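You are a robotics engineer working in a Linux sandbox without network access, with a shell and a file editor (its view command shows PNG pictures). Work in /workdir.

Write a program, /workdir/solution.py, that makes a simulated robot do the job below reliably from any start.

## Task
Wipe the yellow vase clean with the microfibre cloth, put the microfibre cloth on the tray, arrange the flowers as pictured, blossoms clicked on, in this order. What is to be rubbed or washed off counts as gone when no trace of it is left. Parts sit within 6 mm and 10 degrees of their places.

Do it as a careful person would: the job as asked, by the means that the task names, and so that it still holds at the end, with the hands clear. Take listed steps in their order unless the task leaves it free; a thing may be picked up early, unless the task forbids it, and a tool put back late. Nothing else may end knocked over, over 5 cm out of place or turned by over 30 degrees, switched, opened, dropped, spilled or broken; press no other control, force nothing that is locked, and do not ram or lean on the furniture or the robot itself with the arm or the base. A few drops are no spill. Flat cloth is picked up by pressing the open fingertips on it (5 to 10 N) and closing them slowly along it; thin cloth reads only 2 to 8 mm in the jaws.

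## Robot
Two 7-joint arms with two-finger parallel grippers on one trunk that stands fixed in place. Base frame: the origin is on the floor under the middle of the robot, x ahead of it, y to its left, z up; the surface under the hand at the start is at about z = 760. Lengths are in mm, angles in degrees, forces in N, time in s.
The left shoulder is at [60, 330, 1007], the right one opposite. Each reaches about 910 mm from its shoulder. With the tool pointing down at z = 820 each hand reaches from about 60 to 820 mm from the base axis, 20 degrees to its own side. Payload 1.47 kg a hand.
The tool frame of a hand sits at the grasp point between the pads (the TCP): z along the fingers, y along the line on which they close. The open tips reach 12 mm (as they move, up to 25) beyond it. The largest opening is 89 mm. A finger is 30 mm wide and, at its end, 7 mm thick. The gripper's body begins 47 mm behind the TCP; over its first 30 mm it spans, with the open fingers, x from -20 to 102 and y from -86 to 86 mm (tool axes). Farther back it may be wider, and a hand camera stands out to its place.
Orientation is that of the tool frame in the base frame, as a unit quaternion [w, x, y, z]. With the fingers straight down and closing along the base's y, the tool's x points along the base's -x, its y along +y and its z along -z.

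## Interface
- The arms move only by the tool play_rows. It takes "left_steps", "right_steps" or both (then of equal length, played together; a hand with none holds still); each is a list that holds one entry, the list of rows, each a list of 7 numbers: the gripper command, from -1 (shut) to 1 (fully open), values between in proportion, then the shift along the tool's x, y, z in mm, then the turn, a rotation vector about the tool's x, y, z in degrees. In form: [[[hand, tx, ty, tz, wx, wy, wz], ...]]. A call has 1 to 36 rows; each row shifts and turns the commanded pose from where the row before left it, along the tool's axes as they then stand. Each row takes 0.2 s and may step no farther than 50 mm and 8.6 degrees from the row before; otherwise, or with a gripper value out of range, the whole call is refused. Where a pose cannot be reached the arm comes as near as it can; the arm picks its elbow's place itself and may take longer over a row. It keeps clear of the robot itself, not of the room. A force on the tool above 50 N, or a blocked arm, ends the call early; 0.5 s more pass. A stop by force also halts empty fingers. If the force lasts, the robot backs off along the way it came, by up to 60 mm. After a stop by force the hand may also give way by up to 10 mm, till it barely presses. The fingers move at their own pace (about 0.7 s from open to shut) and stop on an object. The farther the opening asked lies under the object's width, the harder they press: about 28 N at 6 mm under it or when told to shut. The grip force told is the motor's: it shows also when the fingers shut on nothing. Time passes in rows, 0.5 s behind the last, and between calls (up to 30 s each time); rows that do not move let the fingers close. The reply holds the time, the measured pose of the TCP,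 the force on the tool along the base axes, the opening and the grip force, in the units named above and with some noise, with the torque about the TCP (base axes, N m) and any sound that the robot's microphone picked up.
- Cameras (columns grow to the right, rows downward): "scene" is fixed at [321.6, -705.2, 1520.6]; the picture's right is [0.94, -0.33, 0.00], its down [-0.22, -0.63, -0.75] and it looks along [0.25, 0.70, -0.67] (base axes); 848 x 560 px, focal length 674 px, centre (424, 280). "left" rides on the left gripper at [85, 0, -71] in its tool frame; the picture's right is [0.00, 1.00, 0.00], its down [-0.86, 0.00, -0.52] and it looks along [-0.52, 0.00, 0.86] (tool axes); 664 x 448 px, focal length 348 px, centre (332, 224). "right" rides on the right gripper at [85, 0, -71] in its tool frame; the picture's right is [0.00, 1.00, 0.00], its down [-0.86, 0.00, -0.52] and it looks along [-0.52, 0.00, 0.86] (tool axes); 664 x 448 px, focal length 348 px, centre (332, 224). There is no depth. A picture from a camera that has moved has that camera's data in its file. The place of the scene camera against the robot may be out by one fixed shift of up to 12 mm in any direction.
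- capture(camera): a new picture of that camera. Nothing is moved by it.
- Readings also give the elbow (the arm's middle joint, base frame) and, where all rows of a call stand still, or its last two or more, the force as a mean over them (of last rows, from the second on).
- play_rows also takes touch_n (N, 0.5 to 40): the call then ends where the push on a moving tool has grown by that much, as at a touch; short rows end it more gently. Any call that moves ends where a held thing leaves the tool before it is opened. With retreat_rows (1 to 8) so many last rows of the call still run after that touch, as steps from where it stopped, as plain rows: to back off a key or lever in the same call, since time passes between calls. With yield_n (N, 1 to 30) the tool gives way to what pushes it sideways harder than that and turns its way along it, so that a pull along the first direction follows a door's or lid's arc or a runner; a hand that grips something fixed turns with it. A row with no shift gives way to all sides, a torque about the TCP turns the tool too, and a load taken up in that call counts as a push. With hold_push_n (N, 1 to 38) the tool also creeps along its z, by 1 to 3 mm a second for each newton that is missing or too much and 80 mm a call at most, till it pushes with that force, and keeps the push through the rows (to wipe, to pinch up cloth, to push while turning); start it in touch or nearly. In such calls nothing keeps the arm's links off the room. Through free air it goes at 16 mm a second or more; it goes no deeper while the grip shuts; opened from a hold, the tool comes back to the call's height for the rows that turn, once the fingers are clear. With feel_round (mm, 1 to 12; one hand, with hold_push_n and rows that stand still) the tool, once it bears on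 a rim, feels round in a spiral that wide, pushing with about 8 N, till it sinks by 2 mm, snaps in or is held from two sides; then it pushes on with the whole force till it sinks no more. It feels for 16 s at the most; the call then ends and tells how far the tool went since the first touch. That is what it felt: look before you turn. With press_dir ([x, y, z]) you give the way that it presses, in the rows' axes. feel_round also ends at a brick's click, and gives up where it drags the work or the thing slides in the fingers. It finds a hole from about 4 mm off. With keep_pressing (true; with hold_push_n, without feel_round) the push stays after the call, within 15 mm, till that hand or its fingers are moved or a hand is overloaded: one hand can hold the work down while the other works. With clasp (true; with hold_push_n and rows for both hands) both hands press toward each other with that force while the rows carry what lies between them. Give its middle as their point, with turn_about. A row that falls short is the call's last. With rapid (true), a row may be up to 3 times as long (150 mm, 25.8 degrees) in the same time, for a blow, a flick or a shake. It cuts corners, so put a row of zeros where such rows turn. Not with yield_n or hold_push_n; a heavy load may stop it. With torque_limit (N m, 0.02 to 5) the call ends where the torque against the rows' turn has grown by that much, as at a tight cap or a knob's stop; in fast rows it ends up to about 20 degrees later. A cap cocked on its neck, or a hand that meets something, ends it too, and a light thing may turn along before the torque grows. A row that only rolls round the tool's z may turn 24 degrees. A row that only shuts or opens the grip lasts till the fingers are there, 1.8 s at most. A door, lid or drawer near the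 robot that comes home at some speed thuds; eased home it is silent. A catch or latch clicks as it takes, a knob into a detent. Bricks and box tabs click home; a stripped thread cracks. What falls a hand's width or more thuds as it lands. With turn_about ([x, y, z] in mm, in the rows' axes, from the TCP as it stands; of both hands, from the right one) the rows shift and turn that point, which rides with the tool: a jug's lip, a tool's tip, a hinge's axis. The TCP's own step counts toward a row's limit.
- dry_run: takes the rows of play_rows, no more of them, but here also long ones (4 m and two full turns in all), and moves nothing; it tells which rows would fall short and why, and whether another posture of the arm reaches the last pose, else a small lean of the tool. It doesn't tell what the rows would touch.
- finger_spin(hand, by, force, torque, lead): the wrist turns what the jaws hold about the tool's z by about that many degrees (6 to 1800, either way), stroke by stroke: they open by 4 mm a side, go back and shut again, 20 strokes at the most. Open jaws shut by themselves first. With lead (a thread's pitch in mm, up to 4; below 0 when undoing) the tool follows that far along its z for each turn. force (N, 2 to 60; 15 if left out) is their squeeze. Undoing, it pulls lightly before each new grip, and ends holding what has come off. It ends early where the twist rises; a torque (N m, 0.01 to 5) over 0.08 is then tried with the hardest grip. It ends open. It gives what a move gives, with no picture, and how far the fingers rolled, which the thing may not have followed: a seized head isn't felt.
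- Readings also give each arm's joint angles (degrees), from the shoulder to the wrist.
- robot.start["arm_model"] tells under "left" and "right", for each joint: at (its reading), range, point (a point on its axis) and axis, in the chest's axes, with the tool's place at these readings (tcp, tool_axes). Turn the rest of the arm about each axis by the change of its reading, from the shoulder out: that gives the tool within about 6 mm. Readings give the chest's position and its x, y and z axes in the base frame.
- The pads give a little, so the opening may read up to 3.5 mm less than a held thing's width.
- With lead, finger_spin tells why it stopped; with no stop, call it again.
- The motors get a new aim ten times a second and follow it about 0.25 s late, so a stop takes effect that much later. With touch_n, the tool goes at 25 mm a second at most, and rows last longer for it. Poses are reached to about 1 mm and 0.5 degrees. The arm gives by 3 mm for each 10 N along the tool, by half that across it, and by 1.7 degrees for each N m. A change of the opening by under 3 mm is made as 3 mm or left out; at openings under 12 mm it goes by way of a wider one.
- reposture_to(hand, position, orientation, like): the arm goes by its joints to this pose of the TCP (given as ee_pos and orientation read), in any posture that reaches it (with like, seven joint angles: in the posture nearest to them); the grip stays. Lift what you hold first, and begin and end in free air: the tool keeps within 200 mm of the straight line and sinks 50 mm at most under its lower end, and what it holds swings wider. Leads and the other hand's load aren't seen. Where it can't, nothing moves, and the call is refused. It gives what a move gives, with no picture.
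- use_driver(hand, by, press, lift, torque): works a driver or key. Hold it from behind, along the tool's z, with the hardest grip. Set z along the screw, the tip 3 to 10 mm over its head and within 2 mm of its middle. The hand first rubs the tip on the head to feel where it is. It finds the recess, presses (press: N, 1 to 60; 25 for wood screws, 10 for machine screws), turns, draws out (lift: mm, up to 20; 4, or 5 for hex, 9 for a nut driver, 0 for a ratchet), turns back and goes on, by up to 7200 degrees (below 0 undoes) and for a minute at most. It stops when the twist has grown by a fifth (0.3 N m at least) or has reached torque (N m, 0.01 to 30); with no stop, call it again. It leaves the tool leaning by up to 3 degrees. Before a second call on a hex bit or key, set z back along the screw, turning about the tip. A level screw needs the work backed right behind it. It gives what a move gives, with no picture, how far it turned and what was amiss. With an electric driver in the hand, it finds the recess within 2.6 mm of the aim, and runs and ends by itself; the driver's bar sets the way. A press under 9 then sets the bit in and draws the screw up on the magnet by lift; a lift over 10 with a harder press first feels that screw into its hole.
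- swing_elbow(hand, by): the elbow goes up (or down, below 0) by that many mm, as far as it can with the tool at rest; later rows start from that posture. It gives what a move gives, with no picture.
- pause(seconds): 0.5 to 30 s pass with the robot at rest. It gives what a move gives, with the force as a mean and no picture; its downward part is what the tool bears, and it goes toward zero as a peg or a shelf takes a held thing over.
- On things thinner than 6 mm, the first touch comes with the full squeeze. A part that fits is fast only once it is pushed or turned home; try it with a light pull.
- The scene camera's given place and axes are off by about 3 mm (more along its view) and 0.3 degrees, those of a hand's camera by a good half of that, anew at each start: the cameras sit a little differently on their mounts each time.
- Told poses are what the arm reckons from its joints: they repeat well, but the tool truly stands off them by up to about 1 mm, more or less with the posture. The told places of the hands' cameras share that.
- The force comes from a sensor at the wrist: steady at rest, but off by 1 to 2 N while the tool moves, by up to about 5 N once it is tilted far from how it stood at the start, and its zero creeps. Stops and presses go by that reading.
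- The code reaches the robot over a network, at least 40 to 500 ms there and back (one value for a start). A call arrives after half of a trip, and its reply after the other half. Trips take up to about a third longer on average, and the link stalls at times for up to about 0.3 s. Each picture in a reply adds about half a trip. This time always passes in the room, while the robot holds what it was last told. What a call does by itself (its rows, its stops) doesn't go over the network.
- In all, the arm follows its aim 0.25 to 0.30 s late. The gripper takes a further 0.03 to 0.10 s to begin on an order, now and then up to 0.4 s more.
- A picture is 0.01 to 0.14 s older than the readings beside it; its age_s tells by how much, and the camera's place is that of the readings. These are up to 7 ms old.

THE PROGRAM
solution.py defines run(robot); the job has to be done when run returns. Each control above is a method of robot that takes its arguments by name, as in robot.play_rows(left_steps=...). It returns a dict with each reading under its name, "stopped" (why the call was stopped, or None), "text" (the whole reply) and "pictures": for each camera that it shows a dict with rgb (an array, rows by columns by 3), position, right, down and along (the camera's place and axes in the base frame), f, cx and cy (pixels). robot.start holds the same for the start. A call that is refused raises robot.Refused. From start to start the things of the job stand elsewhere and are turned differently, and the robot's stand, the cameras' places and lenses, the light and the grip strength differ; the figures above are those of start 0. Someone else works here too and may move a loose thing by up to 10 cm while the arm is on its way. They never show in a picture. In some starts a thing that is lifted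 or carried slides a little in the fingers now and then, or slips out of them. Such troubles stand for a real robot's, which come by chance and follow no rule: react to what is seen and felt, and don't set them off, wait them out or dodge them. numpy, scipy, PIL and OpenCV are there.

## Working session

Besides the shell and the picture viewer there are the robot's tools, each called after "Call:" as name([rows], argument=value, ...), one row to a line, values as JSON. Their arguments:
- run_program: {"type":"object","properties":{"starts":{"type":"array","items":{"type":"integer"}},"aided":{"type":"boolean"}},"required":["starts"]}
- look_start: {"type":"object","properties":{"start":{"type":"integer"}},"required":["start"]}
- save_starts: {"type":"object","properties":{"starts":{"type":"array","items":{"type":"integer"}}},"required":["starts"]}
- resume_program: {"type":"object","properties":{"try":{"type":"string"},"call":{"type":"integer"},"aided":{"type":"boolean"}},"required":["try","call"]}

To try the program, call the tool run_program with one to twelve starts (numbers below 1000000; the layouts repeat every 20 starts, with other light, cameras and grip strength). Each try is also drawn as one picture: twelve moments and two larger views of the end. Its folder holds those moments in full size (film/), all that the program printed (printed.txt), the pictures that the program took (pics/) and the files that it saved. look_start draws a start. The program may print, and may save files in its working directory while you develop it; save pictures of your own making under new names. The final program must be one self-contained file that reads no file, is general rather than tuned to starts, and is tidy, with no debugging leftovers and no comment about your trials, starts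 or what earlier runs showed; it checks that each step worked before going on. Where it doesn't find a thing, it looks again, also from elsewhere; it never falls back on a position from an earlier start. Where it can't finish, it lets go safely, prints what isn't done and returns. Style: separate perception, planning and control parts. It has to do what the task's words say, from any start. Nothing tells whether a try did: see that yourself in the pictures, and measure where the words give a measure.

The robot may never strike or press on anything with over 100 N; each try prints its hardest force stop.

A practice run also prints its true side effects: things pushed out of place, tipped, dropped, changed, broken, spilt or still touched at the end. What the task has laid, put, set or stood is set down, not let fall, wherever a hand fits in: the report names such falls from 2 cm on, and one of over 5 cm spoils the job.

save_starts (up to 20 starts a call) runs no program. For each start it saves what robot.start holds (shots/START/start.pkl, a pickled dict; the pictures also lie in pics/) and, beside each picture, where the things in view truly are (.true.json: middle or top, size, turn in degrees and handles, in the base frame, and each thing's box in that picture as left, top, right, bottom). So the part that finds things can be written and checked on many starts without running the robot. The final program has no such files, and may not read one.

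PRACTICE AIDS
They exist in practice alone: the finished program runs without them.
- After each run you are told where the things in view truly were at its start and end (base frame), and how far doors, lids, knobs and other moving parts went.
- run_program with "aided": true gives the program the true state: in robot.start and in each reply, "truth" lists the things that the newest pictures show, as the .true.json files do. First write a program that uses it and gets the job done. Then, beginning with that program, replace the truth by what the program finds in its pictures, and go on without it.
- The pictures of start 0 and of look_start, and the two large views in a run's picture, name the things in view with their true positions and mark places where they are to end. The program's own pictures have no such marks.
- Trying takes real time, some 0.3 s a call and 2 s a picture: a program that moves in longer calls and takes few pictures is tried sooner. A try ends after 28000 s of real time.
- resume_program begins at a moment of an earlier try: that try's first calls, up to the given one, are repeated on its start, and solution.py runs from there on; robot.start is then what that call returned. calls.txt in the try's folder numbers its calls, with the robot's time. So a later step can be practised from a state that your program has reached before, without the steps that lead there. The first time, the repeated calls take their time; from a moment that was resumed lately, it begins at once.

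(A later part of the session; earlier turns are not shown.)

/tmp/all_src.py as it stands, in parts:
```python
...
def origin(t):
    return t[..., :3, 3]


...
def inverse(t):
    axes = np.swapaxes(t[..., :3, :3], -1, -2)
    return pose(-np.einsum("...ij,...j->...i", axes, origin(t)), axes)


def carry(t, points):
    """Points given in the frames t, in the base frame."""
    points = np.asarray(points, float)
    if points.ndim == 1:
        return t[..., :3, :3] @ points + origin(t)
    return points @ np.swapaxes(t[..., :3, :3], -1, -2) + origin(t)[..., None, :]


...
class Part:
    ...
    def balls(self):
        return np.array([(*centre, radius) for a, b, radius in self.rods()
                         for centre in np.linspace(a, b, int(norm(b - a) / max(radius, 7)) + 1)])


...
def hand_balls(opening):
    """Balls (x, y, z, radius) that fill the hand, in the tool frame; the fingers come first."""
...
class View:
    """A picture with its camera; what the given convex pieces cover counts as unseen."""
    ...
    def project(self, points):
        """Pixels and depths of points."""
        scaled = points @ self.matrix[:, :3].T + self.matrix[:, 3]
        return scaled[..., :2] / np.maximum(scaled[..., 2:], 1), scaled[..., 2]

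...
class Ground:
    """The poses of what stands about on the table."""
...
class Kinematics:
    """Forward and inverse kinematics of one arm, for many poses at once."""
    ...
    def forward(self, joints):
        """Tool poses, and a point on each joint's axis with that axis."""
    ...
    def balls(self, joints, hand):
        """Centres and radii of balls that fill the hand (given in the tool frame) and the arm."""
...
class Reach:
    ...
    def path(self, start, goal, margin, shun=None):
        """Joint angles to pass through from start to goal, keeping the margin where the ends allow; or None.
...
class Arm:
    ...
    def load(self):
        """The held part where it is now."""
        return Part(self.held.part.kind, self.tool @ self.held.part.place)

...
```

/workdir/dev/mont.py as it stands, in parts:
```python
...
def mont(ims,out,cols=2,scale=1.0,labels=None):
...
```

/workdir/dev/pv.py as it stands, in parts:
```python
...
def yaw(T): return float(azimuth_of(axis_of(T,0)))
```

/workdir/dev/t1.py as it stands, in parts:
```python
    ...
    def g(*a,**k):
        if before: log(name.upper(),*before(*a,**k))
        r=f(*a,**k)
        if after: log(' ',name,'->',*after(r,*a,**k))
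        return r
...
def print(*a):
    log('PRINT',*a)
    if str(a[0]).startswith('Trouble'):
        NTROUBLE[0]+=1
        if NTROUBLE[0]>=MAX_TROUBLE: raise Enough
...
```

Call:
run_program(starts=[161,162,163,169,172,136,138,134], aided=true)

```text
start 161: the program ran to its end; ended at 980 s after 609 calls; force stops 0; side effects: posy bloom1 is still touched; picture: runs/021_start161/film.png
truly, at the start (base frame, mm): microfibre cloth middle [770.0, 241.0, 775.0], its own corners [[716.0, 306.0, 768.0], [713.0, 297.0, 774.0], [705.0, 295.0, 780.0], [722.0, 307.0, 785.0]], 27% lying open; yellow vase middle [541.0, 154.0, 832.0], turned -95.0 degrees; tray top [805.0, 207.0, 765.0], turned -92.0 degrees; stem holder middle [458.0, -223.0, 794.0], turned -99.0 degrees; sprig middle [529.0, -32.0, 785.0], turned 154.0 degrees; sprig middle [650.0, -123.0, 788.0], turned 174.0 degrees; sprig middle [678.0, -225.0, 771.0], turned -47.0 degrees; sprig middle [631.0, -228.0, 774.0], turned -41.0 degrees; sprig middle [414.0, 61.0, 782.0], turned 89.0 degrees; white blossom middle [453.0, -10.0, 783.0], turned -156.0 degrees; pink blossom middle [559.0, 33.0, 771.0], turned 58.0 degrees; pink blossom middle [429.0, 109.0, 771.0], turned 2.0 degrees; pink blossom middle [380.0, -109.0, 771.0], turned -156.0 degrees; pink blossom middle [367.0, 46.0, 771.0], turned -73.0 degrees; flower stand middle [540.0, -90.0, 780.0], turned -90.0 degrees
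truly, at the end (base frame, mm): microfibre cloth middle [770.0, 241.0, 775.0], its own corners [[716.0, 306.0, 768.0], [713.0, 297.0, 774.0], [705.0, 295.0, 780.0], [722.0, 307.0, 785.0]], 27% lying open; yellow vase middle [541.0, 154.0, 832.0], turned -95.0 degrees; tray top [805.0, 207.0, 765.0], turned -92.0 degrees; pink blossom middle [552.0, 28.0, 834.0], turned 80.0 degrees; pink blossom middle [498.0, 198.0, 1001.0], turned -58.0 degrees; flower stand middle [540.0, -97.0, 780.0], turned -90.0 degrees; tray middle [805.0, 207.0, 772.0], turned -92.0 degrees; oleander posy leaflet middle [862.0, -202.0, 893.0], turned -82.0 degrees; spray bottle middle [922.0, 264.0, 853.0], turned -180.0 degrees
truly, parts that move: nozzle turns from 0 (shut) to 90 (open) degrees: 0 at the start, 0 to 0 on the way, 0 at the end

start 162: the program ran to its end; ended at 909 s after 687 calls; force stops 0; side effects: none; picture: runs/021_start162/film.png
truly, at the start (base frame, mm): microfibre cloth middle [678.0, 249.0, 775.0], its own corners [[622.0, 312.0, 768.0], [619.0, 303.0, 774.0], [611.0, 301.0, 780.0], [627.0, 313.0, 785.0]], 28% lying open; yellow vase middle [432.0, 212.0, 832.0], turned -101.0 degrees; tray top [714.0, 215.0, 765.0], turned -90.0 degrees; stem holder middle [284.0, -107.0, 788.0], turned 51.0 degrees; sprig middle [318.0, 85.0, 776.0], turned 131.0 degrees; sprig middle [398.0, -182.0, 777.0], turned -136.0 degrees; sprig middle [571.0, -174.0, 771.0], turned 119.0 degrees; sprig middle [554.0, 173.0, 788.0], turned 66.0 degrees; sprig middle [424.0, -179.0, 791.0], turned -78.0 degrees; white blossom middle [297.0, 2.0, 769.0], turned -91.0 degrees; pink blossom middle [269.0, 58.0, 769.0], turned -128.0 degrees; pink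 blossom middle [431.0, -71.0, 783.0], turned -166.0 degrees; pink blossom middle [292.0, 150.0, 771.0], turned 157.0 degrees; pink blossom middle [500.0, -30.0, 783.0], turned -53.0 degrees; flower stand middle [440.0, -40.0, 780.0], turned -90.0 degrees
truly, at the end (base frame, mm): microfibre cloth middle [678.0, 249.0, 775.0], its own corners [[622.0, 312.0, 768.0], [619.0, 303.0, 774.0], [611.0, 301.0, 780.0], [627.0, 313.0, 785.0]], 28% lying open; yellow vase middle [432.0, 212.0, 832.0], turned -101.0 degrees; tray top [714.0, 215.0, 765.0], turned -90.0 degrees; stem holder middle [433.0, 213.0, 910.0], turned 131.0 degrees; sprig middle [408.0, 240.0, 943.0], turned -53.0 degrees; sprig middle [405.0, 187.0, 942.0], turned -37.0 degrees; sprig middle [433.0, 212.0, 967.0], turned 69.0 degrees; sprig middle [461.0, 239.0, 942.0], turned 144.0 degrees; sprig middle [458.0, 183.0, 942.0], turned -65.0 degrees; white blossom middle [432.0, 210.0, 1029.0], turned 33.0 degrees; pink blossom middle [386.0, 171.0, 1000.0], turned -68.0 degrees; pink blossom middle [480.0, 252.0, 1001.0], turned -127.0 degrees; pink blossom middle [391.0, 260.0, 1000.0], turned -173.0 degrees; pink blossom middle [475.0, 165.0, 999.0], turned -46.0 degrees
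truly, parts that move: nozzle turns from 0 (shut) to 90 (open) degrees: 0 at the start, 0 to 0 on the way, 0 at the end

start 163: the program ran to its end; ended at 243 s after 149 calls; force stops 2, the hardest at 50 N; side effects: posy sprig4 is still touched; picture: runs/021_start163/film.png
truly, at the start (base frame, mm): microfibre cloth middle [707.0, 73.0, 775.0], its own corners [[651.0, 137.0, 768.0], [649.0, 127.0, 774.0], [641.0, 125.0, 780.0], [657.0, 137.0, 785.0]], 27% lying open; yellow vase middle [469.0, 7.0, 832.0], turned -78.0 degrees; tray top [743.0, 40.0, 765.0], turned -90.0 degrees; stem holder middle [394.0, -324.0, 800.0], turned 106.0 degrees; sprig middle [532.0, -133.0, 793.0], turned -44.0 degrees; sprig middle [505.0, -439.0, 773.0], turned -54.0 degrees; sprig middle [617.0, -109.0, 775.0], turned 66.0 degrees; sprig middle [472.0, -307.0, 785.0], turned 47.0 degrees; sprig middle [368.0, -69.0, 772.0], turned 27.0 degrees; white blossom middle [522.0, -125.0, 772.0], turned -116.0 degrees; pink blossom middle [373.0, 2.0, 771.0], turned -79.0 degrees; pink blossom middle [325.0, -143.0, 771.0], turned 60.0 degrees; pink blossom middle [538.0, -239.0, 783.0], turned 112.0 degrees; pink blossom middle [448.0, -365.0, 771.0], turned 4.0 degrees; flower stand middle [490.0, -240.0, 780.0], turned -90.0 degrees
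truly, at the end (base frame, mm): microfibre cloth middle [707.0, 73.0, 775.0], its own corners [[651.0, 137.0, 768.0], [649.0, 127.0, 774.0], [641.0, 125.0, 780.0], [657.0, 137.0, 785.0]], 27% lying open; yellow vase middle [469.0, 8.0, 832.0], turned -78.0 degrees; tray top [743.0, 40.0, 765.0], turned -90.0 degrees; stem holder middle [470.0, 8.0, 910.0], turned 135.0 degrees; sprig middle [532.0, -133.0, 793.0], turned -44.0 degrees; sprig middle [470.0, 8.0, 967.0], turned -54.0 degrees; sprig middle [617.0, -109.0, 775.0], turned 66.0 degrees; sprig middle [472.0, -307.0, 785.0], turned 47.0 degrees; sprig middle [351.0, 206.0, 861.0], turned 10.0 degrees; white blossom middle [522.0, -125.0, 772.0], turned -116.0 degrees; pink blossom middle [373.0, 2.0, 771.0], turned -79.0 degrees; pink blossom middle [325.0, -143.0, 771.0], turned 60.0 degrees; pink blossom middle [538.0, -239.0, 783.0], turned 112.0 degrees; pink blossom middle [448.0, -365.0, 771.0], turned 4.0 degrees; tray middle [743.0, 40.0, 772.0], turned -90.0 degrees; flower stand middle [490.0, -240.0, 780.0], turned -90.0 degrees
truly, parts that move: nozzle turns from 0 (shut) to 90 (open) degrees: 0 at the start, 0 to 0 on the way, 0 at the end

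start 169: the program ran to its end; ended at 978 s after 746 calls; force stops 0; side effects: none; picture: runs/021_start169/film.png
truly, at the start (base frame, mm): microfibre cloth middle [628.0, 199.0, 775.0], its own corners [[572.0, 262.0, 768.0], [569.0, 253.0, 774.0], [561.0, 251.0, 780.0], [577.0, 263.0, 785.0]], 28% lying open; yellow vase middle [382.0, 163.0, 832.0], turned -89.0 degrees; tray top [664.0, 165.0, 765.0], turned -90.0 degrees; stem holder middle [227.0, -148.0, 788.0], turned -103.0 degrees; sprig middle [264.0, 71.0, 773.0], turned 10.0 degrees; sprig middle [560.0, -51.0, 776.0], turned -21.0 degrees; sprig middle [482.0, -245.0, 773.0], turned -51.0 degrees; sprig middle [286.0, -217.0, 773.0], turned 111.0 degrees; sprig middle [369.0, -244.0, 771.0], turned -134.0 degrees; white blossom middle [360.0, -267.0, 769.0], turned 14.0 degrees; pink blossom middle [421.0, -83.0, 783.0], turned -111.0 degrees; pink blossom middle [329.0, -19.0, 783.0], turned -137.0 degrees; pink blossom middle [263.0, 20.0, 771.0], turned -92.0 degrees; pink blossom middle [443.0, 57.0, 771.0], turned 38.0 degrees; flower stand middle [390.0, -90.0, 780.0], turned -90.0 degrees; spray head middle [777.0, 226.0, 890.0], turned -178.0 degrees
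truly, at the end (base frame, mm): microfibre cloth middle [628.0, 199.0, 775.0], its own corners [[572.0, 262.0, 768.0], [569.0, 253.0, 774.0], [561.0, 251.0, 780.0], [577.0, 263.0, 785.0]], 28% lying open; yellow vase middle [382.0, 163.0, 832.0], turned -89.0 degrees; tray top [664.0, 165.0, 765.0], turned -90.0 degrees; stem holder middle [382.0, 165.0, 910.0], turned -46.0 degrees; sprig middle [410.0, 191.0, 942.0], turned -25.0 degrees; sprig middle [357.0, 192.0, 943.0], turned 4.0 degrees; sprig middle [409.0, 137.0, 942.0], turned -41.0 degrees; sprig middle [354.0, 139.0, 942.0], turned -159.0 degrees; sprig middle [379.0, 165.0, 967.0], turned -167.0 degrees; white blossom middle [379.0, 163.0, 1029.0], turned -41.0 degrees; pink blossom middle [425.0, 119.0, 1000.0], turned -103.0 degrees; pink blossom middle [337.0, 209.0, 1000.0], turned -130.0 degrees; pink blossom middle [427.0, 208.0, 1000.0], turned -56.0 degrees; pink blossom middle [338.0, 124.0, 1001.0], turned 58.0 degrees
truly, parts that move: nozzle turns from 0 (shut) to 90 (open) degrees: 0 at the start, 0 to 0 on the way, 0 at the end

start 172: the program ran to its end; ended at 830 s after 677 calls; force stops 0; side effects: none; picture: runs/021_start172/film.png
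truly, at the start (base frame, mm): microfibre cloth middle [778.0, 49.0, 775.0], its own corners [[722.0, 112.0, 768.0], [719.0, 103.0, 774.0], [711.0, 101.0, 780.0], [727.0, 112.0, 785.0]], 28% lying open; yellow vase middle [554.0, 5.0, 832.0], turned -86.0 degrees; tray top [814.0, 15.0, 765.0], turned -90.0 degrees; stem holder middle [476.0, -411.0, 788.0], turned -157.0 degrees; sprig middle [532.0, -386.0, 775.0], turned 48.0 degrees; sprig middle [651.0, -222.0, 785.0], turned -138.0 degrees; sprig middle [717.0, -370.0, 773.0], turned -172.0 degrees; sprig middle [567.0, -305.0, 785.0], turned -83.0 degrees; sprig middle [390.0, -111.0, 773.0], turned -29.0 degrees; white blossom middle [384.0, -232.0, 771.0], turned -138.0 degrees; pink blossom middle [457.0, -280.0, 783.0], turned 135.0 degrees; pink blossom middle [422.0, -15.0, 771.0], turned 6.0 degrees; pink blossom middle [597.0, -252.0, 783.0], turned 154.0 degrees; pink blossom middle [355.0, -142.0, 771.0], turned -18.0 degrees; flower stand middle [540.0, -240.0, 780.0], turned -90.0 degrees
truly, at the end (base frame, mm): microfibre cloth middle [778.0, 49.0, 775.0], its own corners [[722.0, 112.0, 768.0], [719.0, 103.0, 774.0], [711.0, 101.0, 780.0], [727.0, 112.0, 785.0]], 28% lying open; yellow vase middle [554.0, 5.0, 832.0], turned -86.0 degrees; tray top [814.0, 15.0, 765.0], turned -90.0 degrees; stem holder middle [555.0, 7.0, 910.0], turned -132.0 degrees; sprig middle [580.0, 36.0, 942.0], turned 150.0 degrees; sprig middle [585.0, -18.0, 942.0], turned 2.0 degrees; sprig middle [530.0, -23.0, 942.0], turned -59.0 degrees; sprig middle [526.0, 31.0, 942.0], turned -111.0 degrees; sprig middle [557.0, 4.0, 967.0], turned -53.0 degrees; white blossom middle [557.0, 1.0, 1029.0], turned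 -109.0 degrees; pink blossom middle [507.0, 49.0, 999.0], turned 135.0 degrees; pink blossom middle [599.0, 52.0, 1000.0], turned -42.0 degrees; pink blossom middle [604.0, -32.0, 1000.0], turned 54.0 degrees; pink blossom middle [515.0, -41.0, 1000.0], turned -52.0 degrees
truly, parts that move: nozzle turns from 0 (shut) to 90 (open) degrees: 0 at the start, 0 to 0 on the way, 0 at the end

start 136: the program ran to its end; ended at 805 s after 603 calls; force stops 1, the hardest at 50 N; side effects: none; picture: runs/021_start136/film.png
truly, at the start (base frame, mm): microfibre cloth middle [660.0, 216.0, 775.0], its own corners [[600.0, 276.0, 768.0], [598.0, 266.0, 774.0], [590.0, 264.0, 780.0], [606.0, 277.0, 785.0]], 27% lying open; yellow vase middle [433.0, 135.0, 832.0], turned -83.0 degrees; tray top [697.0, 184.0, 765.0], turned -87.0 degrees; stem holder middle [290.0, -218.0, 788.0], turned 73.0 degrees; sprig middle [528.0, -19.0, 831.0], turned -90.0 degrees; sprig middle [528.0, -89.0, 831.0], turned -90.0 degrees; sprig middle [595.0, -89.0, 773.0], turned -142.0 degrees; sprig middle [477.0, -36.0, 785.0], turned 89.0 degrees; sprig middle [447.0, -289.0, 773.0], turned 26.0 degrees; white blossom middle [461.0, -179.0, 783.0], turned 77.0 degrees; pink blossom middle [406.0, 39.0, 771.0], turned -73.0 degrees; pink blossom middle [286.0, 15.0, 771.0], turned -65.0 degrees; pink blossom middle [331.0, 78.0, 771.0], turned -105.0 degrees; pink blossom middle [268.0, -76.0, 771.0], turned 3.0 degrees; flower stand middle [440.0, -90.0, 780.0], turned -90.0 degrees
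truly, at the end (base frame, mm): microfibre cloth middle [660.0, 216.0, 775.0], its own corners [[600.0, 276.0, 768.0], [598.0, 266.0, 774.0], [590.0, 264.0, 780.0], [606.0, 277.0, 785.0]], 27% lying open; yellow vase middle [434.0, 134.0, 832.0], turned -83.0 degrees; tray top [697.0, 184.0, 765.0], turned -87.0 degrees; stem holder middle [434.0, 136.0, 910.0], turned 134.0 degrees; sprig middle [432.0, 135.0, 967.0], turned -76.0 degrees; sprig middle [462.0, 162.0, 943.0], turned -38.0 degrees; sprig middle [459.0, 109.0, 943.0], turned -158.0 degrees; sprig middle [408.0, 111.0, 943.0], turned 75.0 degrees; sprig middle [406.0, 164.0, 942.0], turned 178.0 degrees; white blossom middle [428.0, 138.0, 1029.0], turned 115.0 degrees; pink blossom middle [391.0, 92.0, 1000.0], turned -41.0 degrees; pink blossom middle [480.0, 178.0, 1000.0], turned -42.0 degrees; pink blossom middle [476.0, 90.0, 1000.0], turned -129.0 degrees; pink blossom middle [391.0, 181.0, 1000.0], turned 45.0 degrees
truly, parts that move: nozzle turns from 0 (shut) to 90 (open) degrees: 0 at the start, 0 to 0 on the way, 0 at the end

start 138: the program ran to its end; ended at 890 s after 683 calls; force stops 0; side effects: none; picture: runs/021_start138/film.png
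truly, at the start (base frame, mm): microfibre cloth middle [678.0, 99.0, 775.0], its own corners [[622.0, 162.0, 768.0], [619.0, 153.0, 774.0], [611.0, 151.0, 780.0], [627.0, 163.0, 785.0]], 28% lying open; yellow vase middle [436.0, 50.0, 832.0], turned -91.0 degrees; tray top [714.0, 65.0, 765.0], turned -90.0 degrees; stem holder middle [406.0, -271.0, 800.0], turned 66.0 degrees; sprig middle [621.0, -132.0, 773.0], turned 95.0 degrees; sprig middle [535.0, -218.0, 781.0], turned -66.0 degrees; sprig middle [510.0, -299.0, 780.0], turned -146.0 degrees; sprig middle [267.0, -219.0, 772.0], turned 160.0 degrees; sprig middle [285.0, -61.0, 773.0], turned 15.0 degrees; white blossom middle [278.0, -307.0, 771.0], turned -176.0 degrees; pink blossom middle [353.0, -104.0, 783.0], turned 74.0 degrees; pink blossom middle [471.0, -66.0, 771.0], turned 124.0 degrees; pink blossom middle [261.0, -163.0, 771.0], turned -174.0 degrees; pink blossom middle [401.0, -359.0, 771.0], turned 167.0 degrees; flower stand middle [440.0, -190.0, 780.0], turned -90.0 degrees; spray head middle [827.0, 126.0, 890.0], turned -178.0 degrees
truly, at the end (base frame, mm): microfibre cloth middle [678.0, 99.0, 775.0], its own corners [[622.0, 162.0, 768.0], [619.0, 153.0, 774.0], [611.0, 151.0, 780.0], [627.0, 163.0, 785.0]], 28% lying open; yellow vase middle [437.0, 50.0, 832.0], turned -91.0 degrees; tray top [714.0, 65.0, 765.0], turned -90.0 degrees; stem holder middle [438.0, 53.0, 910.0], turned 135.0 degrees; sprig middle [410.0, 80.0, 942.0], turned 159.0 degrees; sprig middle [412.0, 25.0, 943.0], turned 9.0 degrees; sprig middle [435.0, 54.0, 967.0], turned -151.0 degrees; sprig middle [464.0, 25.0, 942.0], turned -58.0 degrees; sprig middle [465.0, 79.0, 942.0], turned -23.0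 degrees; white blossom middle [432.0, 54.0, 1029.0], turned -153.0 degrees; pink blossom middle [480.0, 99.0, 1000.0], turned 119.0 degrees; pink blossom middle [393.0, 7.0, 999.0], turned -138.0 degrees; pink blossom middle [392.0, 95.0, 1000.0], turned -153.0 degrees; pink blossom middle [481.0, 7.0, 1000.0], turned -109.0 degrees
truly, parts that move: nozzle turns from 0 (shut) to 90 (open) degrees: 0 at the start, 0 to 0 on the way, 0 at the end

start 134: the program ran to its end; ended at 771 s after 609 calls; force stops 0; side effects: posy bloom3 is still touched; picture: runs/021_start134/film.png
truly, at the start (base frame, mm): microfibre cloth middle [660.0, 183.0, 775.0], its own corners [[601.0, 245.0, 768.0], [599.0, 235.0, 774.0], [591.0, 233.0, 780.0], [607.0, 245.0, 785.0]], 27% lying open; yellow vase middle [430.0, 84.0, 832.0], turned -104.0 degrees; tray top [697.0, 152.0, 765.0], turned -88.0 degrees; stem holder middle [279.0, -215.0, 788.0], turned 100.0 degrees; sprig middle [342.0, -7.0, 771.0], turned 99.0 degrees; sprig middle [529.0, -174.0, 785.0], turned 66.0 degrees; sprig middle [540.0, -331.0, 771.0], turned 6.0 degrees; sprig middle [472.0, -168.0, 831.0], turned -12.0 degrees; sprig middle [434.0, -302.0, 771.0], turned -38.0 degrees; white blossom middle [315.0, 79.0, 771.0], turned -114.0 degrees; pink blossom middle [300.0, -102.0, 771.0], turned 80.0 degrees; pink blossom middle [369.0, -98.0, 783.0], turned 28.0 degrees; pink blossom middle [471.0, -20.0, 771.0], turned 99.0 degrees; pink blossom middle [276.0, 2.0, 771.0], turned -86.0 degrees; flower stand middle [440.0, -140.0, 780.0], turned -90.0 degrees; spray head middle [807.0, 217.0, 890.0], turned -176.0 degrees
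truly, at the end (base frame, mm): microfibre cloth middle [660.0, 183.0, 775.0], its own corners [[601.0, 245.0, 768.0], [599.0, 235.0, 774.0], [591.0, 233.0, 780.0], [607.0, 245.0, 785.0]], 27% lying open; yellow vase middle [430.0, 84.0, 832.0], turned -104.0 degrees; tray top [697.0, 152.0, 765.0], turned -88.0 degrees; stem holder middle [429.0, 85.0, 910.0], turned 135.0 degrees; sprig middle [455.0, 59.0, 943.0], turned -173.0 degrees; sprig middle [404.0, 59.0, 943.0], turned 52.0 degrees; sprig middle [457.0, 113.0, 942.0], turned 59.0 degrees; sprig middle [431.0, 83.0, 967.0], turned 17.0 degrees; sprig middle [403.0, 113.0, 942.0], turned 66.0 degrees; white blossom middle [430.0, 79.0, 1029.0], turned -99.0 degrees; pink blossom middle [383.0, 130.0, 999.0], turned 132.0 degrees; pink blossom middle [473.0, 131.0, 999.0], turned 61.0 degrees; pink blossom middle [472.0, -17.0, 833.0], turned 99.0 degrees; pink blossom middle [475.0, 43.0, 1000.0], turned 22.0 degrees; flower stand middle [440.0, -140.0, 780.0], turned -90.0 degrees; tray middle [697.0, 152.0, 772.0], turned -88.0 degrees
truly, parts that move: nozzle turns from 0 (shut) to 90 (open) degrees: 0 at the start, 0 to 0 on the way, 0 at the end
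```

```bash
cd /workdir; for s in 161 162 163 169 172 136 138 134; do echo == $s; grep -E "PRINT|ENOUGH|Traceback|Error|SEEK|NUDGE|REFUSED" runs/021_start$s/log.txt | cut -c1-190; done
```

```text
== 161
  76.8   143 PRINT Trouble: the holder has slipped out of the right hand.
 571.3  1038    #REFUSED reposture_to it found no way there; nothing moved
 974.7  1889 PRINT Trouble: there is no room to set the pink blossom down.
 974.7  1893 PRINT Trouble: there is no room to set the pink blossom down.
 974.7  1897 PRINT Trouble: there is no room to set the pink blossom down.
 974.7  1902 PRINT Trouble: there is no room to set the pink blossom down.
 974.7  1906 PRINT Trouble: there is no room to set the pink blossom down.
 974.7  1906 ENOUGH
== 162
 202.6   400    #REFUSED reposture_to it found no way there; nothing moved
 908.6  1820 PRINT Done.
== 163
 232.7   456 PRINT Trouble: the left arm was stopped: stopped (left hand): the arm was blocked; the commanded pose is now the measured one.
 234.7   461 PRINT Trouble: the left arm was stopped: stopped (left hand): the arm was blocked; the commanded pose is now the measured one.
 236.7   465 PRINT Trouble: the left arm was stopped: stopped (left hand): the arm was blocked; the commanded pose is now the measured one.
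 238.6   469 PRINT Trouble: the left arm was stopped: stopped (left hand): the arm was blocked; the commanded pose is now the measured one.
 240.5   474 PRINT Trouble: the left arm was stopped: stopped (left hand): the force on the tool passed its limit at 50 N (the readings are from after the stop); the commanded pose is now th
 242.4   478 PRINT Trouble: the left arm was stopped: stopped (left hand): the arm was blocked; the commanded pose is now the measured one.
 242.4   478 ENOUGH
== 169
 298.9   610 PRINT Trouble: the bud is not made out in the hand.
 552.1  1089 PRINT Trouble: the white blossom is not where it was seen.
 612.0  1193 PRINT Trouble: the white blossom is not where it was seen.
 687.8  1353 PRINT Trouble: the white blossom is not made out in the hand.
 724.3  1460 PRINT Trouble: the white blossom is not made out in the hand.
 978.0  2053 PRINT Done.
== 172
 205.4   410    #REFUSED reposture_to it found no way there; nothing moved
 830.3  1700 PRINT Done.
== 136
 227.7   443 PRINT Trouble: the sprig has slipped out of the right hand.
 428.5   822 PRINT Trouble: the right hand was stopped: stopped in row 1 (right hand): the force on the tool passed its limit at 50 N (the readings are from after the stop); the commanded po
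 442.1   844 PRINT Trouble: the right fingers meet something on their way.
 805.0  1595 PRINT Done.
== 138
 342.8   692 PRINT Trouble: the sprig is not where it was seen.
 889.8  1826 PRINT Done.
== 134
 449.9   883 PRINT Trouble: the sprig does not find its seat.
 703.0  1433 PRINT Trouble: the pink blossom does not find its seat.
 712.7  1468 SEEK 4
 768.0  1604 PRINT Trouble: there is no room to set the pink blossom down.
 768.0  1607 PRINT Trouble: there is no room to set the pink blossom down.
 768.0  1610 PRINT Trouble: there is no room to set the pink blossom down.
 768.0  1613 PRINT Trouble: there is no room to set the pink blossom down.
 768.0  1613 ENOUGH
```

```bash
cd /workdir; tail -42 runs/021_start163/log.txt | cut -c1-215
```

```text
 205.7   394    #127 play r [383.4, -105.4, 787.0] F [0.0, 0.1, 0.6] w 4.7 q [32, 6, 2, 145, 0, 30, -79]   
 205.7   394   seize -> right stem 4.7
 207.1   398    #128 play r [383.4, -104.8, 847.1] F [0.1, 0.0, -0.1] w 4.7 q [32, -3, 3, 142, 0, 41, -79]   
 207.1   398 HAND_OVER r  c0.9 [350, 164, 863] t20 
 209.3   402    #129 repo r [367.4, -43.2, 992.8] F [0.0, 0.0, -0.7] w 4.7 q [37, -19, -1, 136, 21, 52, -65]   
 211.0   406    #130 repo r [417.9, 36.5, 1175.2] F [0.1, 0.4, -0.3] w 4.7 q [45, -15, 1, 110, 0, 55, -59]   
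 212.7   409    #131 repo r [350.0, 164.5, 862.1] F [0.1, 0.3, -0.8] w 4.7 q [54, 18, 4, 119, 20, 28, -50]   
 214.1   412    #132 play l [170.7, 579.9, 1149.8] F [-0.1, 0.0, -0.2] w 88.9 q [-65, -36, 0, 119, 0, 98, 0]   
 214.1   412   flank -> l  c2.3 [435, 252, 943] t66 
 217.6   418    #133 repo l [434.8, 252.2, 942.9] F [-0.1, 0.1, -1.2] w 88.9 q [4, 40, 2, 77, 10, 128, 11]   
 218.8   422    #134 play l [438.7, 198.8, 943.7] F [-0.2, 0.8, -1.3] w 88.9 q [7, 42, 3, 73, 15, 128, 18]   
 218.8   424    #135 shot 40 left
 221.9   430    #136 play l [457.0, 253.5, 893.3] F [-0.3, 0.2, -1.0] w 88.9 q [4, 49, 2, 70, 9, 126, 11]   
 221.9   432    #137 shot 41 left
 224.1   435    #138 play l [430.8, 306.5, 943.7] F [0.0, 0.1, -0.9] w 88.9 q [0, 39, 1, 79, 5, 128, 5]   
 224.1   437    #139 shot 42 left
 225.8   439    #140 play l [435.2, 251.7, 944.2] F [0.1, 0.4, -1.4] w 88.9 q [4, 40, 2, 76, 10, 128, 12]   
 225.8   441    #141 shot 43 left
 225.8   441   fit11 find_shown TOP_LOOK 4@43 0.73 d [-1.0, 4.6, 2.9] [-5.1, 5.2, 1.5] err [-3.  -0.7  0.6] tilt 61/61
 225.8   442   fit12 find_shown TOP_LOOK 4@43 0.73 d [-0.7, 4.5, 3.0] [-5.1, 5.2, 1.5] err [-2.9 -0.7  0.7] tilt 61/61
 228.9   447    #142 play l [435.1, 251.7, 944.0] F [-0.1, 0.2, -1.1] w 29.5 q [4, 40, 2, 76, 10, 128, 12]   
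 230.7   451    #143 repo l [436.2, 367.0, 978.9] F [0.2, -0.2, -1.1] w 29.5 q [-29, 15, -1, 109, 38, 107, 8]   stopped (left hand): the force on the tool passed its limit at 50 N (the readings are from
 230.7   451 SET_DOWN right
 232.7   456    #144 repo l [429.1, 370.7, 979.1] F [0.2, -0.1, -1.0] w 29.5 q [-29, 14, -2, 109, 36, 107, 8]   stopped (left hand): the arm was blocked; the commanded pose is now the measured one
 232.7   456 PRINT Trouble: the left arm was stopped: stopped (left hand): the arm was blocked; the commanded pose is now the measured one.
 232.7   457 HAND_OVER r  c0.5 [401, 164, 860] t21 
 234.7   461    #145 repo l [423.1, 373.1, 981.0] F [0.1, 0.1, -1.2] w 29.5 q [-29, 13, -2, 109, 35, 107, 8]   stopped (left hand): the arm was blocked; the commanded pose is now the measured one
 234.7   461 PRINT Trouble: the left arm was stopped: stopped (left hand): the arm was blocked; the commanded pose is now the measured one.
 234.7   461 HAND_OVER r  c0.5 [401, 164, 860] t21 
 236.7   465    #146 repo l [418.2, 376.4, 985.1] F [-0.1, -0.1, -1.1] w 29.5 q [-29, 12, -2, 110, 34, 107, 7]   stopped (left hand): the arm was blocked; the commanded pose is now the measured one
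 236.7   465 PRINT Trouble: the left arm was stopped: stopped (left hand): the arm was blocked; the commanded pose is now the measured one.
 236.7   466 HAND_OVER r  c0.5 [401, 164, 860] t21 
 238.6   469    #147 repo l [411.2, 379.8, 986.7] F [-0.1, -0.4, -0.7] w 29.5 q [-29, 10, -2, 111, 33, 106, 7]   stopped (left hand): the arm was blocked; the commanded pose is now the measured one
 238.6   469 PRINT Trouble: the left arm was stopped: stopped (left hand): the arm was blocked; the commanded pose is now the measured one.
 238.6   470 HAND_OVER r  c0.5 [401, 164, 860] t21 
 240.5   474    #148 repo l [405.2, 384.2, 990.1] F [0.0, -0.2, -0.8] w 29.5 q [-29, 9, -3, 111, 32, 107, 7]   stopped (left hand): the force on the tool passed its limit at 50 N (the readings are from
 240.5   474 PRINT Trouble: the left arm was stopped: stopped (left hand): the force on the tool passed its limit at 50 N (the readings are from after the stop); the commanded pose is now the measured one.
 240.5   474 HAND_OVER r  c0.5 [401, 164, 860] t21 
 242.4   478    #149 repo l [401.9, 388.7, 992.1] F [-0.3, 0.0, -0.9] w 29.5 q [-29, 8, -3, 112, 31, 106, 6]   stopped (left hand): the arm was blocked; the commanded pose is now the measured one
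 242.4   478 PRINT Trouble: the left arm was stopped: stopped (left hand): the arm was blocked; the commanded pose is now the measured one.
 242.4   478 ENOUGH
 242.4   478 END
```

View /workdir/runs/021_start163/film.png

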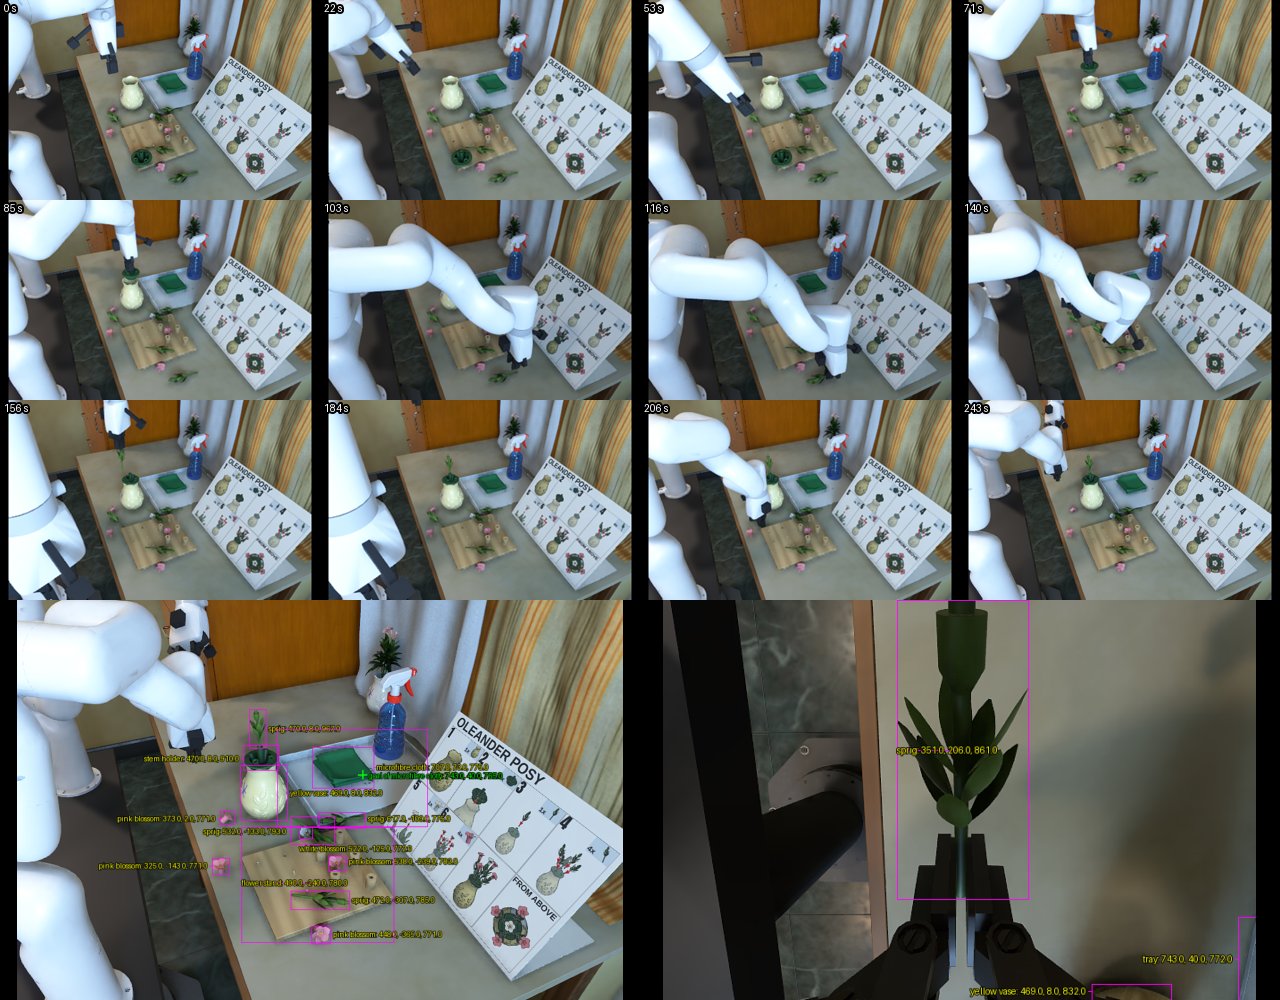

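```bash
cd /workdir/dev; cat > /tmp/q.py <<'EOF'
import sys; sys.path.insert(0,'/workdir/dev')
from fv import *
np.set_printoptions(suppress=True,precision=0)
st=pickle.load(open('/workdir/shots/3/start.pkl','rb')); K=Kinematics(st,'left')
for q in ([4,40,2,76,10,128,12],[-29,15,-1,109,38,107,8],[-29,8,-3,112,31,106,6],[-65,-36,0,119,0,98,0]):
    T,P,A=K.forward(np.array(q,float)); c,r=K.balls(np.array(q,float),hand_balls(30))
    i=(c[0,:,1]+r).argmax()
    print(origin(T)[0],'elbow',P[0,3],'wrist',P[0,4],'max y',(c[0,:,1]+r).max(),c[0,i],i,len(r))
ims=[]
for n in (3,2):
    p=pickle.load(open(f'/workdir/shots/{n}/start.pkl','rb'))['pictures']['scene']; v=View(p,[]); im=p['rgb'].copy()
    for y in range(600,1300,100):
        for x in range(0,1000,10):
            u=v.project(np.array([x,y,0.]))[0]; cv2.circle(im,tuple(u.round().astype(int).tolist()),1,(255,255,0) if y%200 else (255,0,0),-1)
    ims.append(im)
mont(ims,'/workdir/v/m.png',2,1.0)
EOF
python /tmp/q.py
```

```text
[437. 250. 945.] elbow [ 288.  312. 1198.] wrist [ 628.  278. 1117.] max y 435.0 [  60.  330. 1007.] 71 72
[434. 362. 980.] elbow [ 170.  392. 1276.] wrist [ 453.  556. 1149.] max y 630.4136991693367 [ 504.  572. 1096.] 62 72
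[403. 388. 991.] elbow [ 140.  377. 1290.] wrist [ 424.  556. 1186.] max y 635.946348091117 [ 476.  578. 1136.] 62 72
[ 175.  577. 1145.] elbow [   5.  212. 1275.] wrist [ 145.  512. 1394.] max y 688.4702538318076 [ 214.  661. 1226.] 55 72
```

View /workdir/v/m.png

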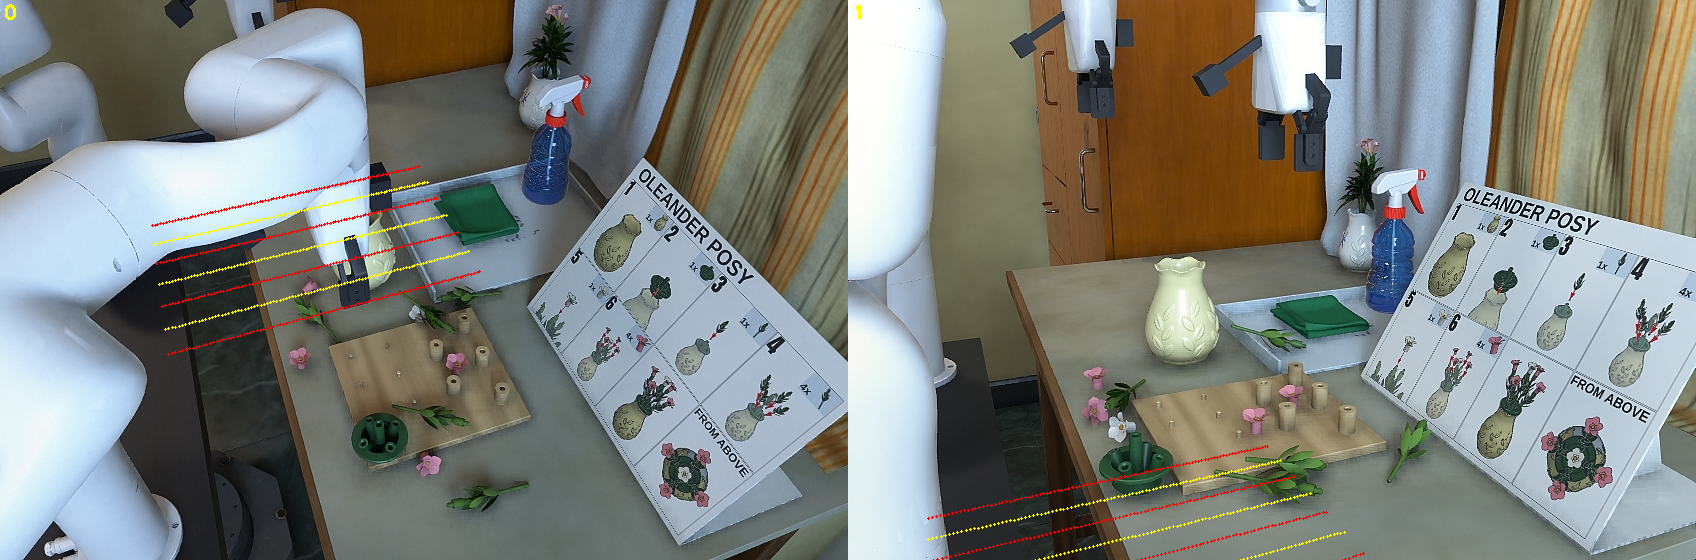

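```bash
cd /workdir/dev; cat > /tmp/q.py <<'EOF'
import sys; sys.path.insert(0,'/workdir/dev')
from fv import *
np.set_printoptions(suppress=True,precision=0)
ims=[]
for n in (0,1,2,3,4,5,6,7,9,10,11,12,13,14,15,17,19):
    D=pickle.load(open(f'/workdir/v/scene{n}.pkl','rb')); g=Ground(**D['ground'])
    p=pickle.load(open(f'/workdir/shots/{n}/start.pkl','rb'))['pictures']['scene']; v=View(p,[])
    print(n,'table',origin(g.table),'yaw %.1f'%yaw(g.table),'tray in table',carry(inverse(g.table),origin(g.tray)),'leaflet',carry(inverse(g.table),origin(g.leaflet)),'cam in table',carry(inverse(g.table),v.position))
    im=p['rgb'].copy()
    for y in (1100,1200,1300):
        for x in range(0,800,15):
            u=v.project(carry(g.table,np.array([x,y,0.])))[0]; cv2.circle(im,tuple(u.round().astype(int).tolist()),1,(255,255,0) if y%200 else (255,0,0),-1)
    cv2.putText(im,str(n),(400,40),0,1,(255,255,0),2)
    if n in (0,1,2,4,5,6,7,9,10): ims.append(im)
mont(ims,'/workdir/v/m.png',3,0.7)
EOF
python /tmp/q.py
```

```text
0 table [ 334. -506.  760.] yaw 0.0 tray in table [471. 683.   0.] leaflet [507. 245.   0.] cam in table [ -12. -199.  761.]
1 table [ 335. -454.  760.] yaw 0.0 tray in table [468. 658.   0.] leaflet [525. 252.   0.] cam in table [-292. -441.  892.]
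2 table [ 235. -406.  760.] yaw 0.0 tray in table [476. 622.   0.] leaflet [490. 230.   0.] cam in table [-113. -411.  426.]
3 table [ 285. -608.  760.] yaw 0.0 tray in table [456. 648.   0.] leaflet [511. 244.   0.] cam in table [   5. -181.  823.]
4 table [ 181. -601.  760.] yaw 0.0 tray in table [481. 615.   0.] leaflet [520. 245.   0.] cam in table [ -91. -377.  560.]
5 table [ 285. -406.  760.] yaw 0.0 tray in table [464. 635.   0.] leaflet [524. 241.   0.] cam in table [  22. -196.  832.]
6 table [ 288. -552.  760.] yaw 0.0 tray in table [476. 618.   0.] leaflet [500. 232.   0.] cam in table [ -28. -243.  765.]
7 table [ 238. -500.  760.] yaw 0.0 tray in table [459. 626.   0.] leaflet [506. 235.   0.] cam in table [-347. -523.  800.]
9 table [ 185. -460.  760.] yaw 0.0 tray in table [476. 624.   0.] leaflet [503. 237.   0.] cam in table [ -87. -277.  672.]
10 table [ 285. -454.  760.] yaw 0.0 tray in table [476. 621.   0.] leaflet [524. 252.   0.] cam in table [-188. -898. 1076.]
11 table [ 338. -406.  760.] yaw 0.0 tray in table [458. 654.   0.] leaflet [508. 245.   0.] cam in table [-388. -870.  996.]
12 table [ 331. -608.  760.] yaw -0.5 tray in table [474. 627.   0.] leaflet [506. 246.   0.] cam in table [-387. -527. 1369.]
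13 table [ 288. -512.  760.] yaw 0.5 tray in table [465. 652.   0.] leaflet [518. 269.   0.] cam in table [-456. 1183. 1513.]
14 table [ 236. -501.  760.] yaw 0.0 tray in table [460. 651.   0.] leaflet [527. 236.   0.] cam in table [-252.  437. 1363.]
15 table [ 182. -602.  760.] yaw -0.5 tray in table [474. 620.   0.] leaflet [529. 257.   0.] cam in table [-272. -291. 1089.]
17 table [ 182. -558.  760.] yaw 0.0 tray in table [480. 621.   0.] leaflet [521. 246.   0.] cam in table [  -1. -321.  678.]
19 table [ 236. -402.  760.] yaw -0.0 tray in table [458. 635.   0.] leaflet [517. 243.   0.] cam in table [ -39. -382.  430.]
```

View /workdir/v/m.png

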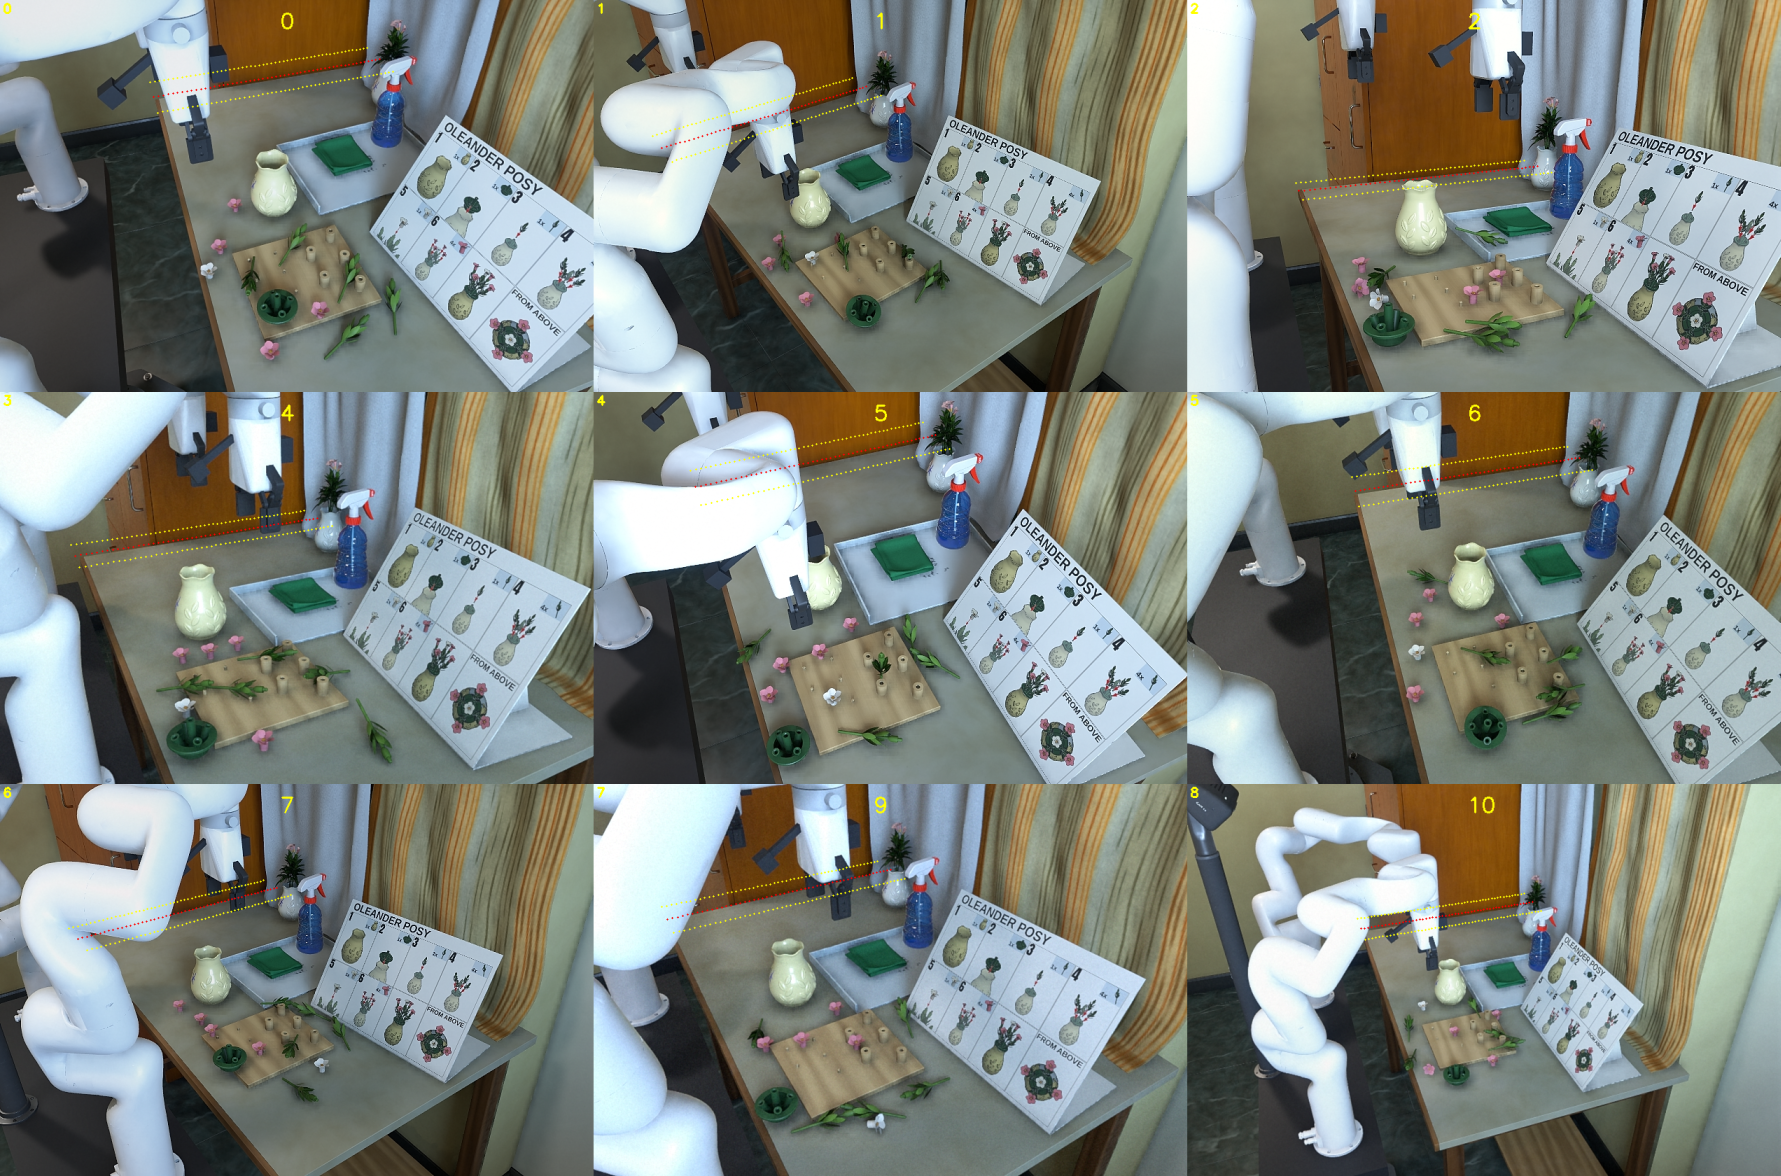

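```bash
cd /workdir/dev; cat > /tmp/q.py <<'EOF'
import sys; sys.path.insert(0,'/workdir/dev')
from fv import *
np.set_printoptions(suppress=True,precision=0)
ims=[]
for n in (2,10,11,12,13,14):
    D=pickle.load(open(f'/workdir/v/scene{n}.pkl','rb')); g=Ground(**D['ground'])
    p=pickle.load(open(f'/workdir/shots/{n}/start.pkl','rb'))['pictures']['scene']; v=View(p,[])
    im=p['rgb'].copy()
    for x in (100,200,300):
        for z in range(0,900,15):
            u=v.project(carry(g.table,np.array([x,1238,z])))[0]; cv2.circle(im,tuple(u.round().astype(int).tolist()),1,(255,255,0) if x%200 else (0,255,255),-1)
    cv2.putText(im,str(n),(400,40),0,1,(255,255,0),2)
    ims.append(im)
mont(ims,'/workdir/v/m.png',2,0.9)
EOF
python /tmp/q.py
```

```text
(no output)
```

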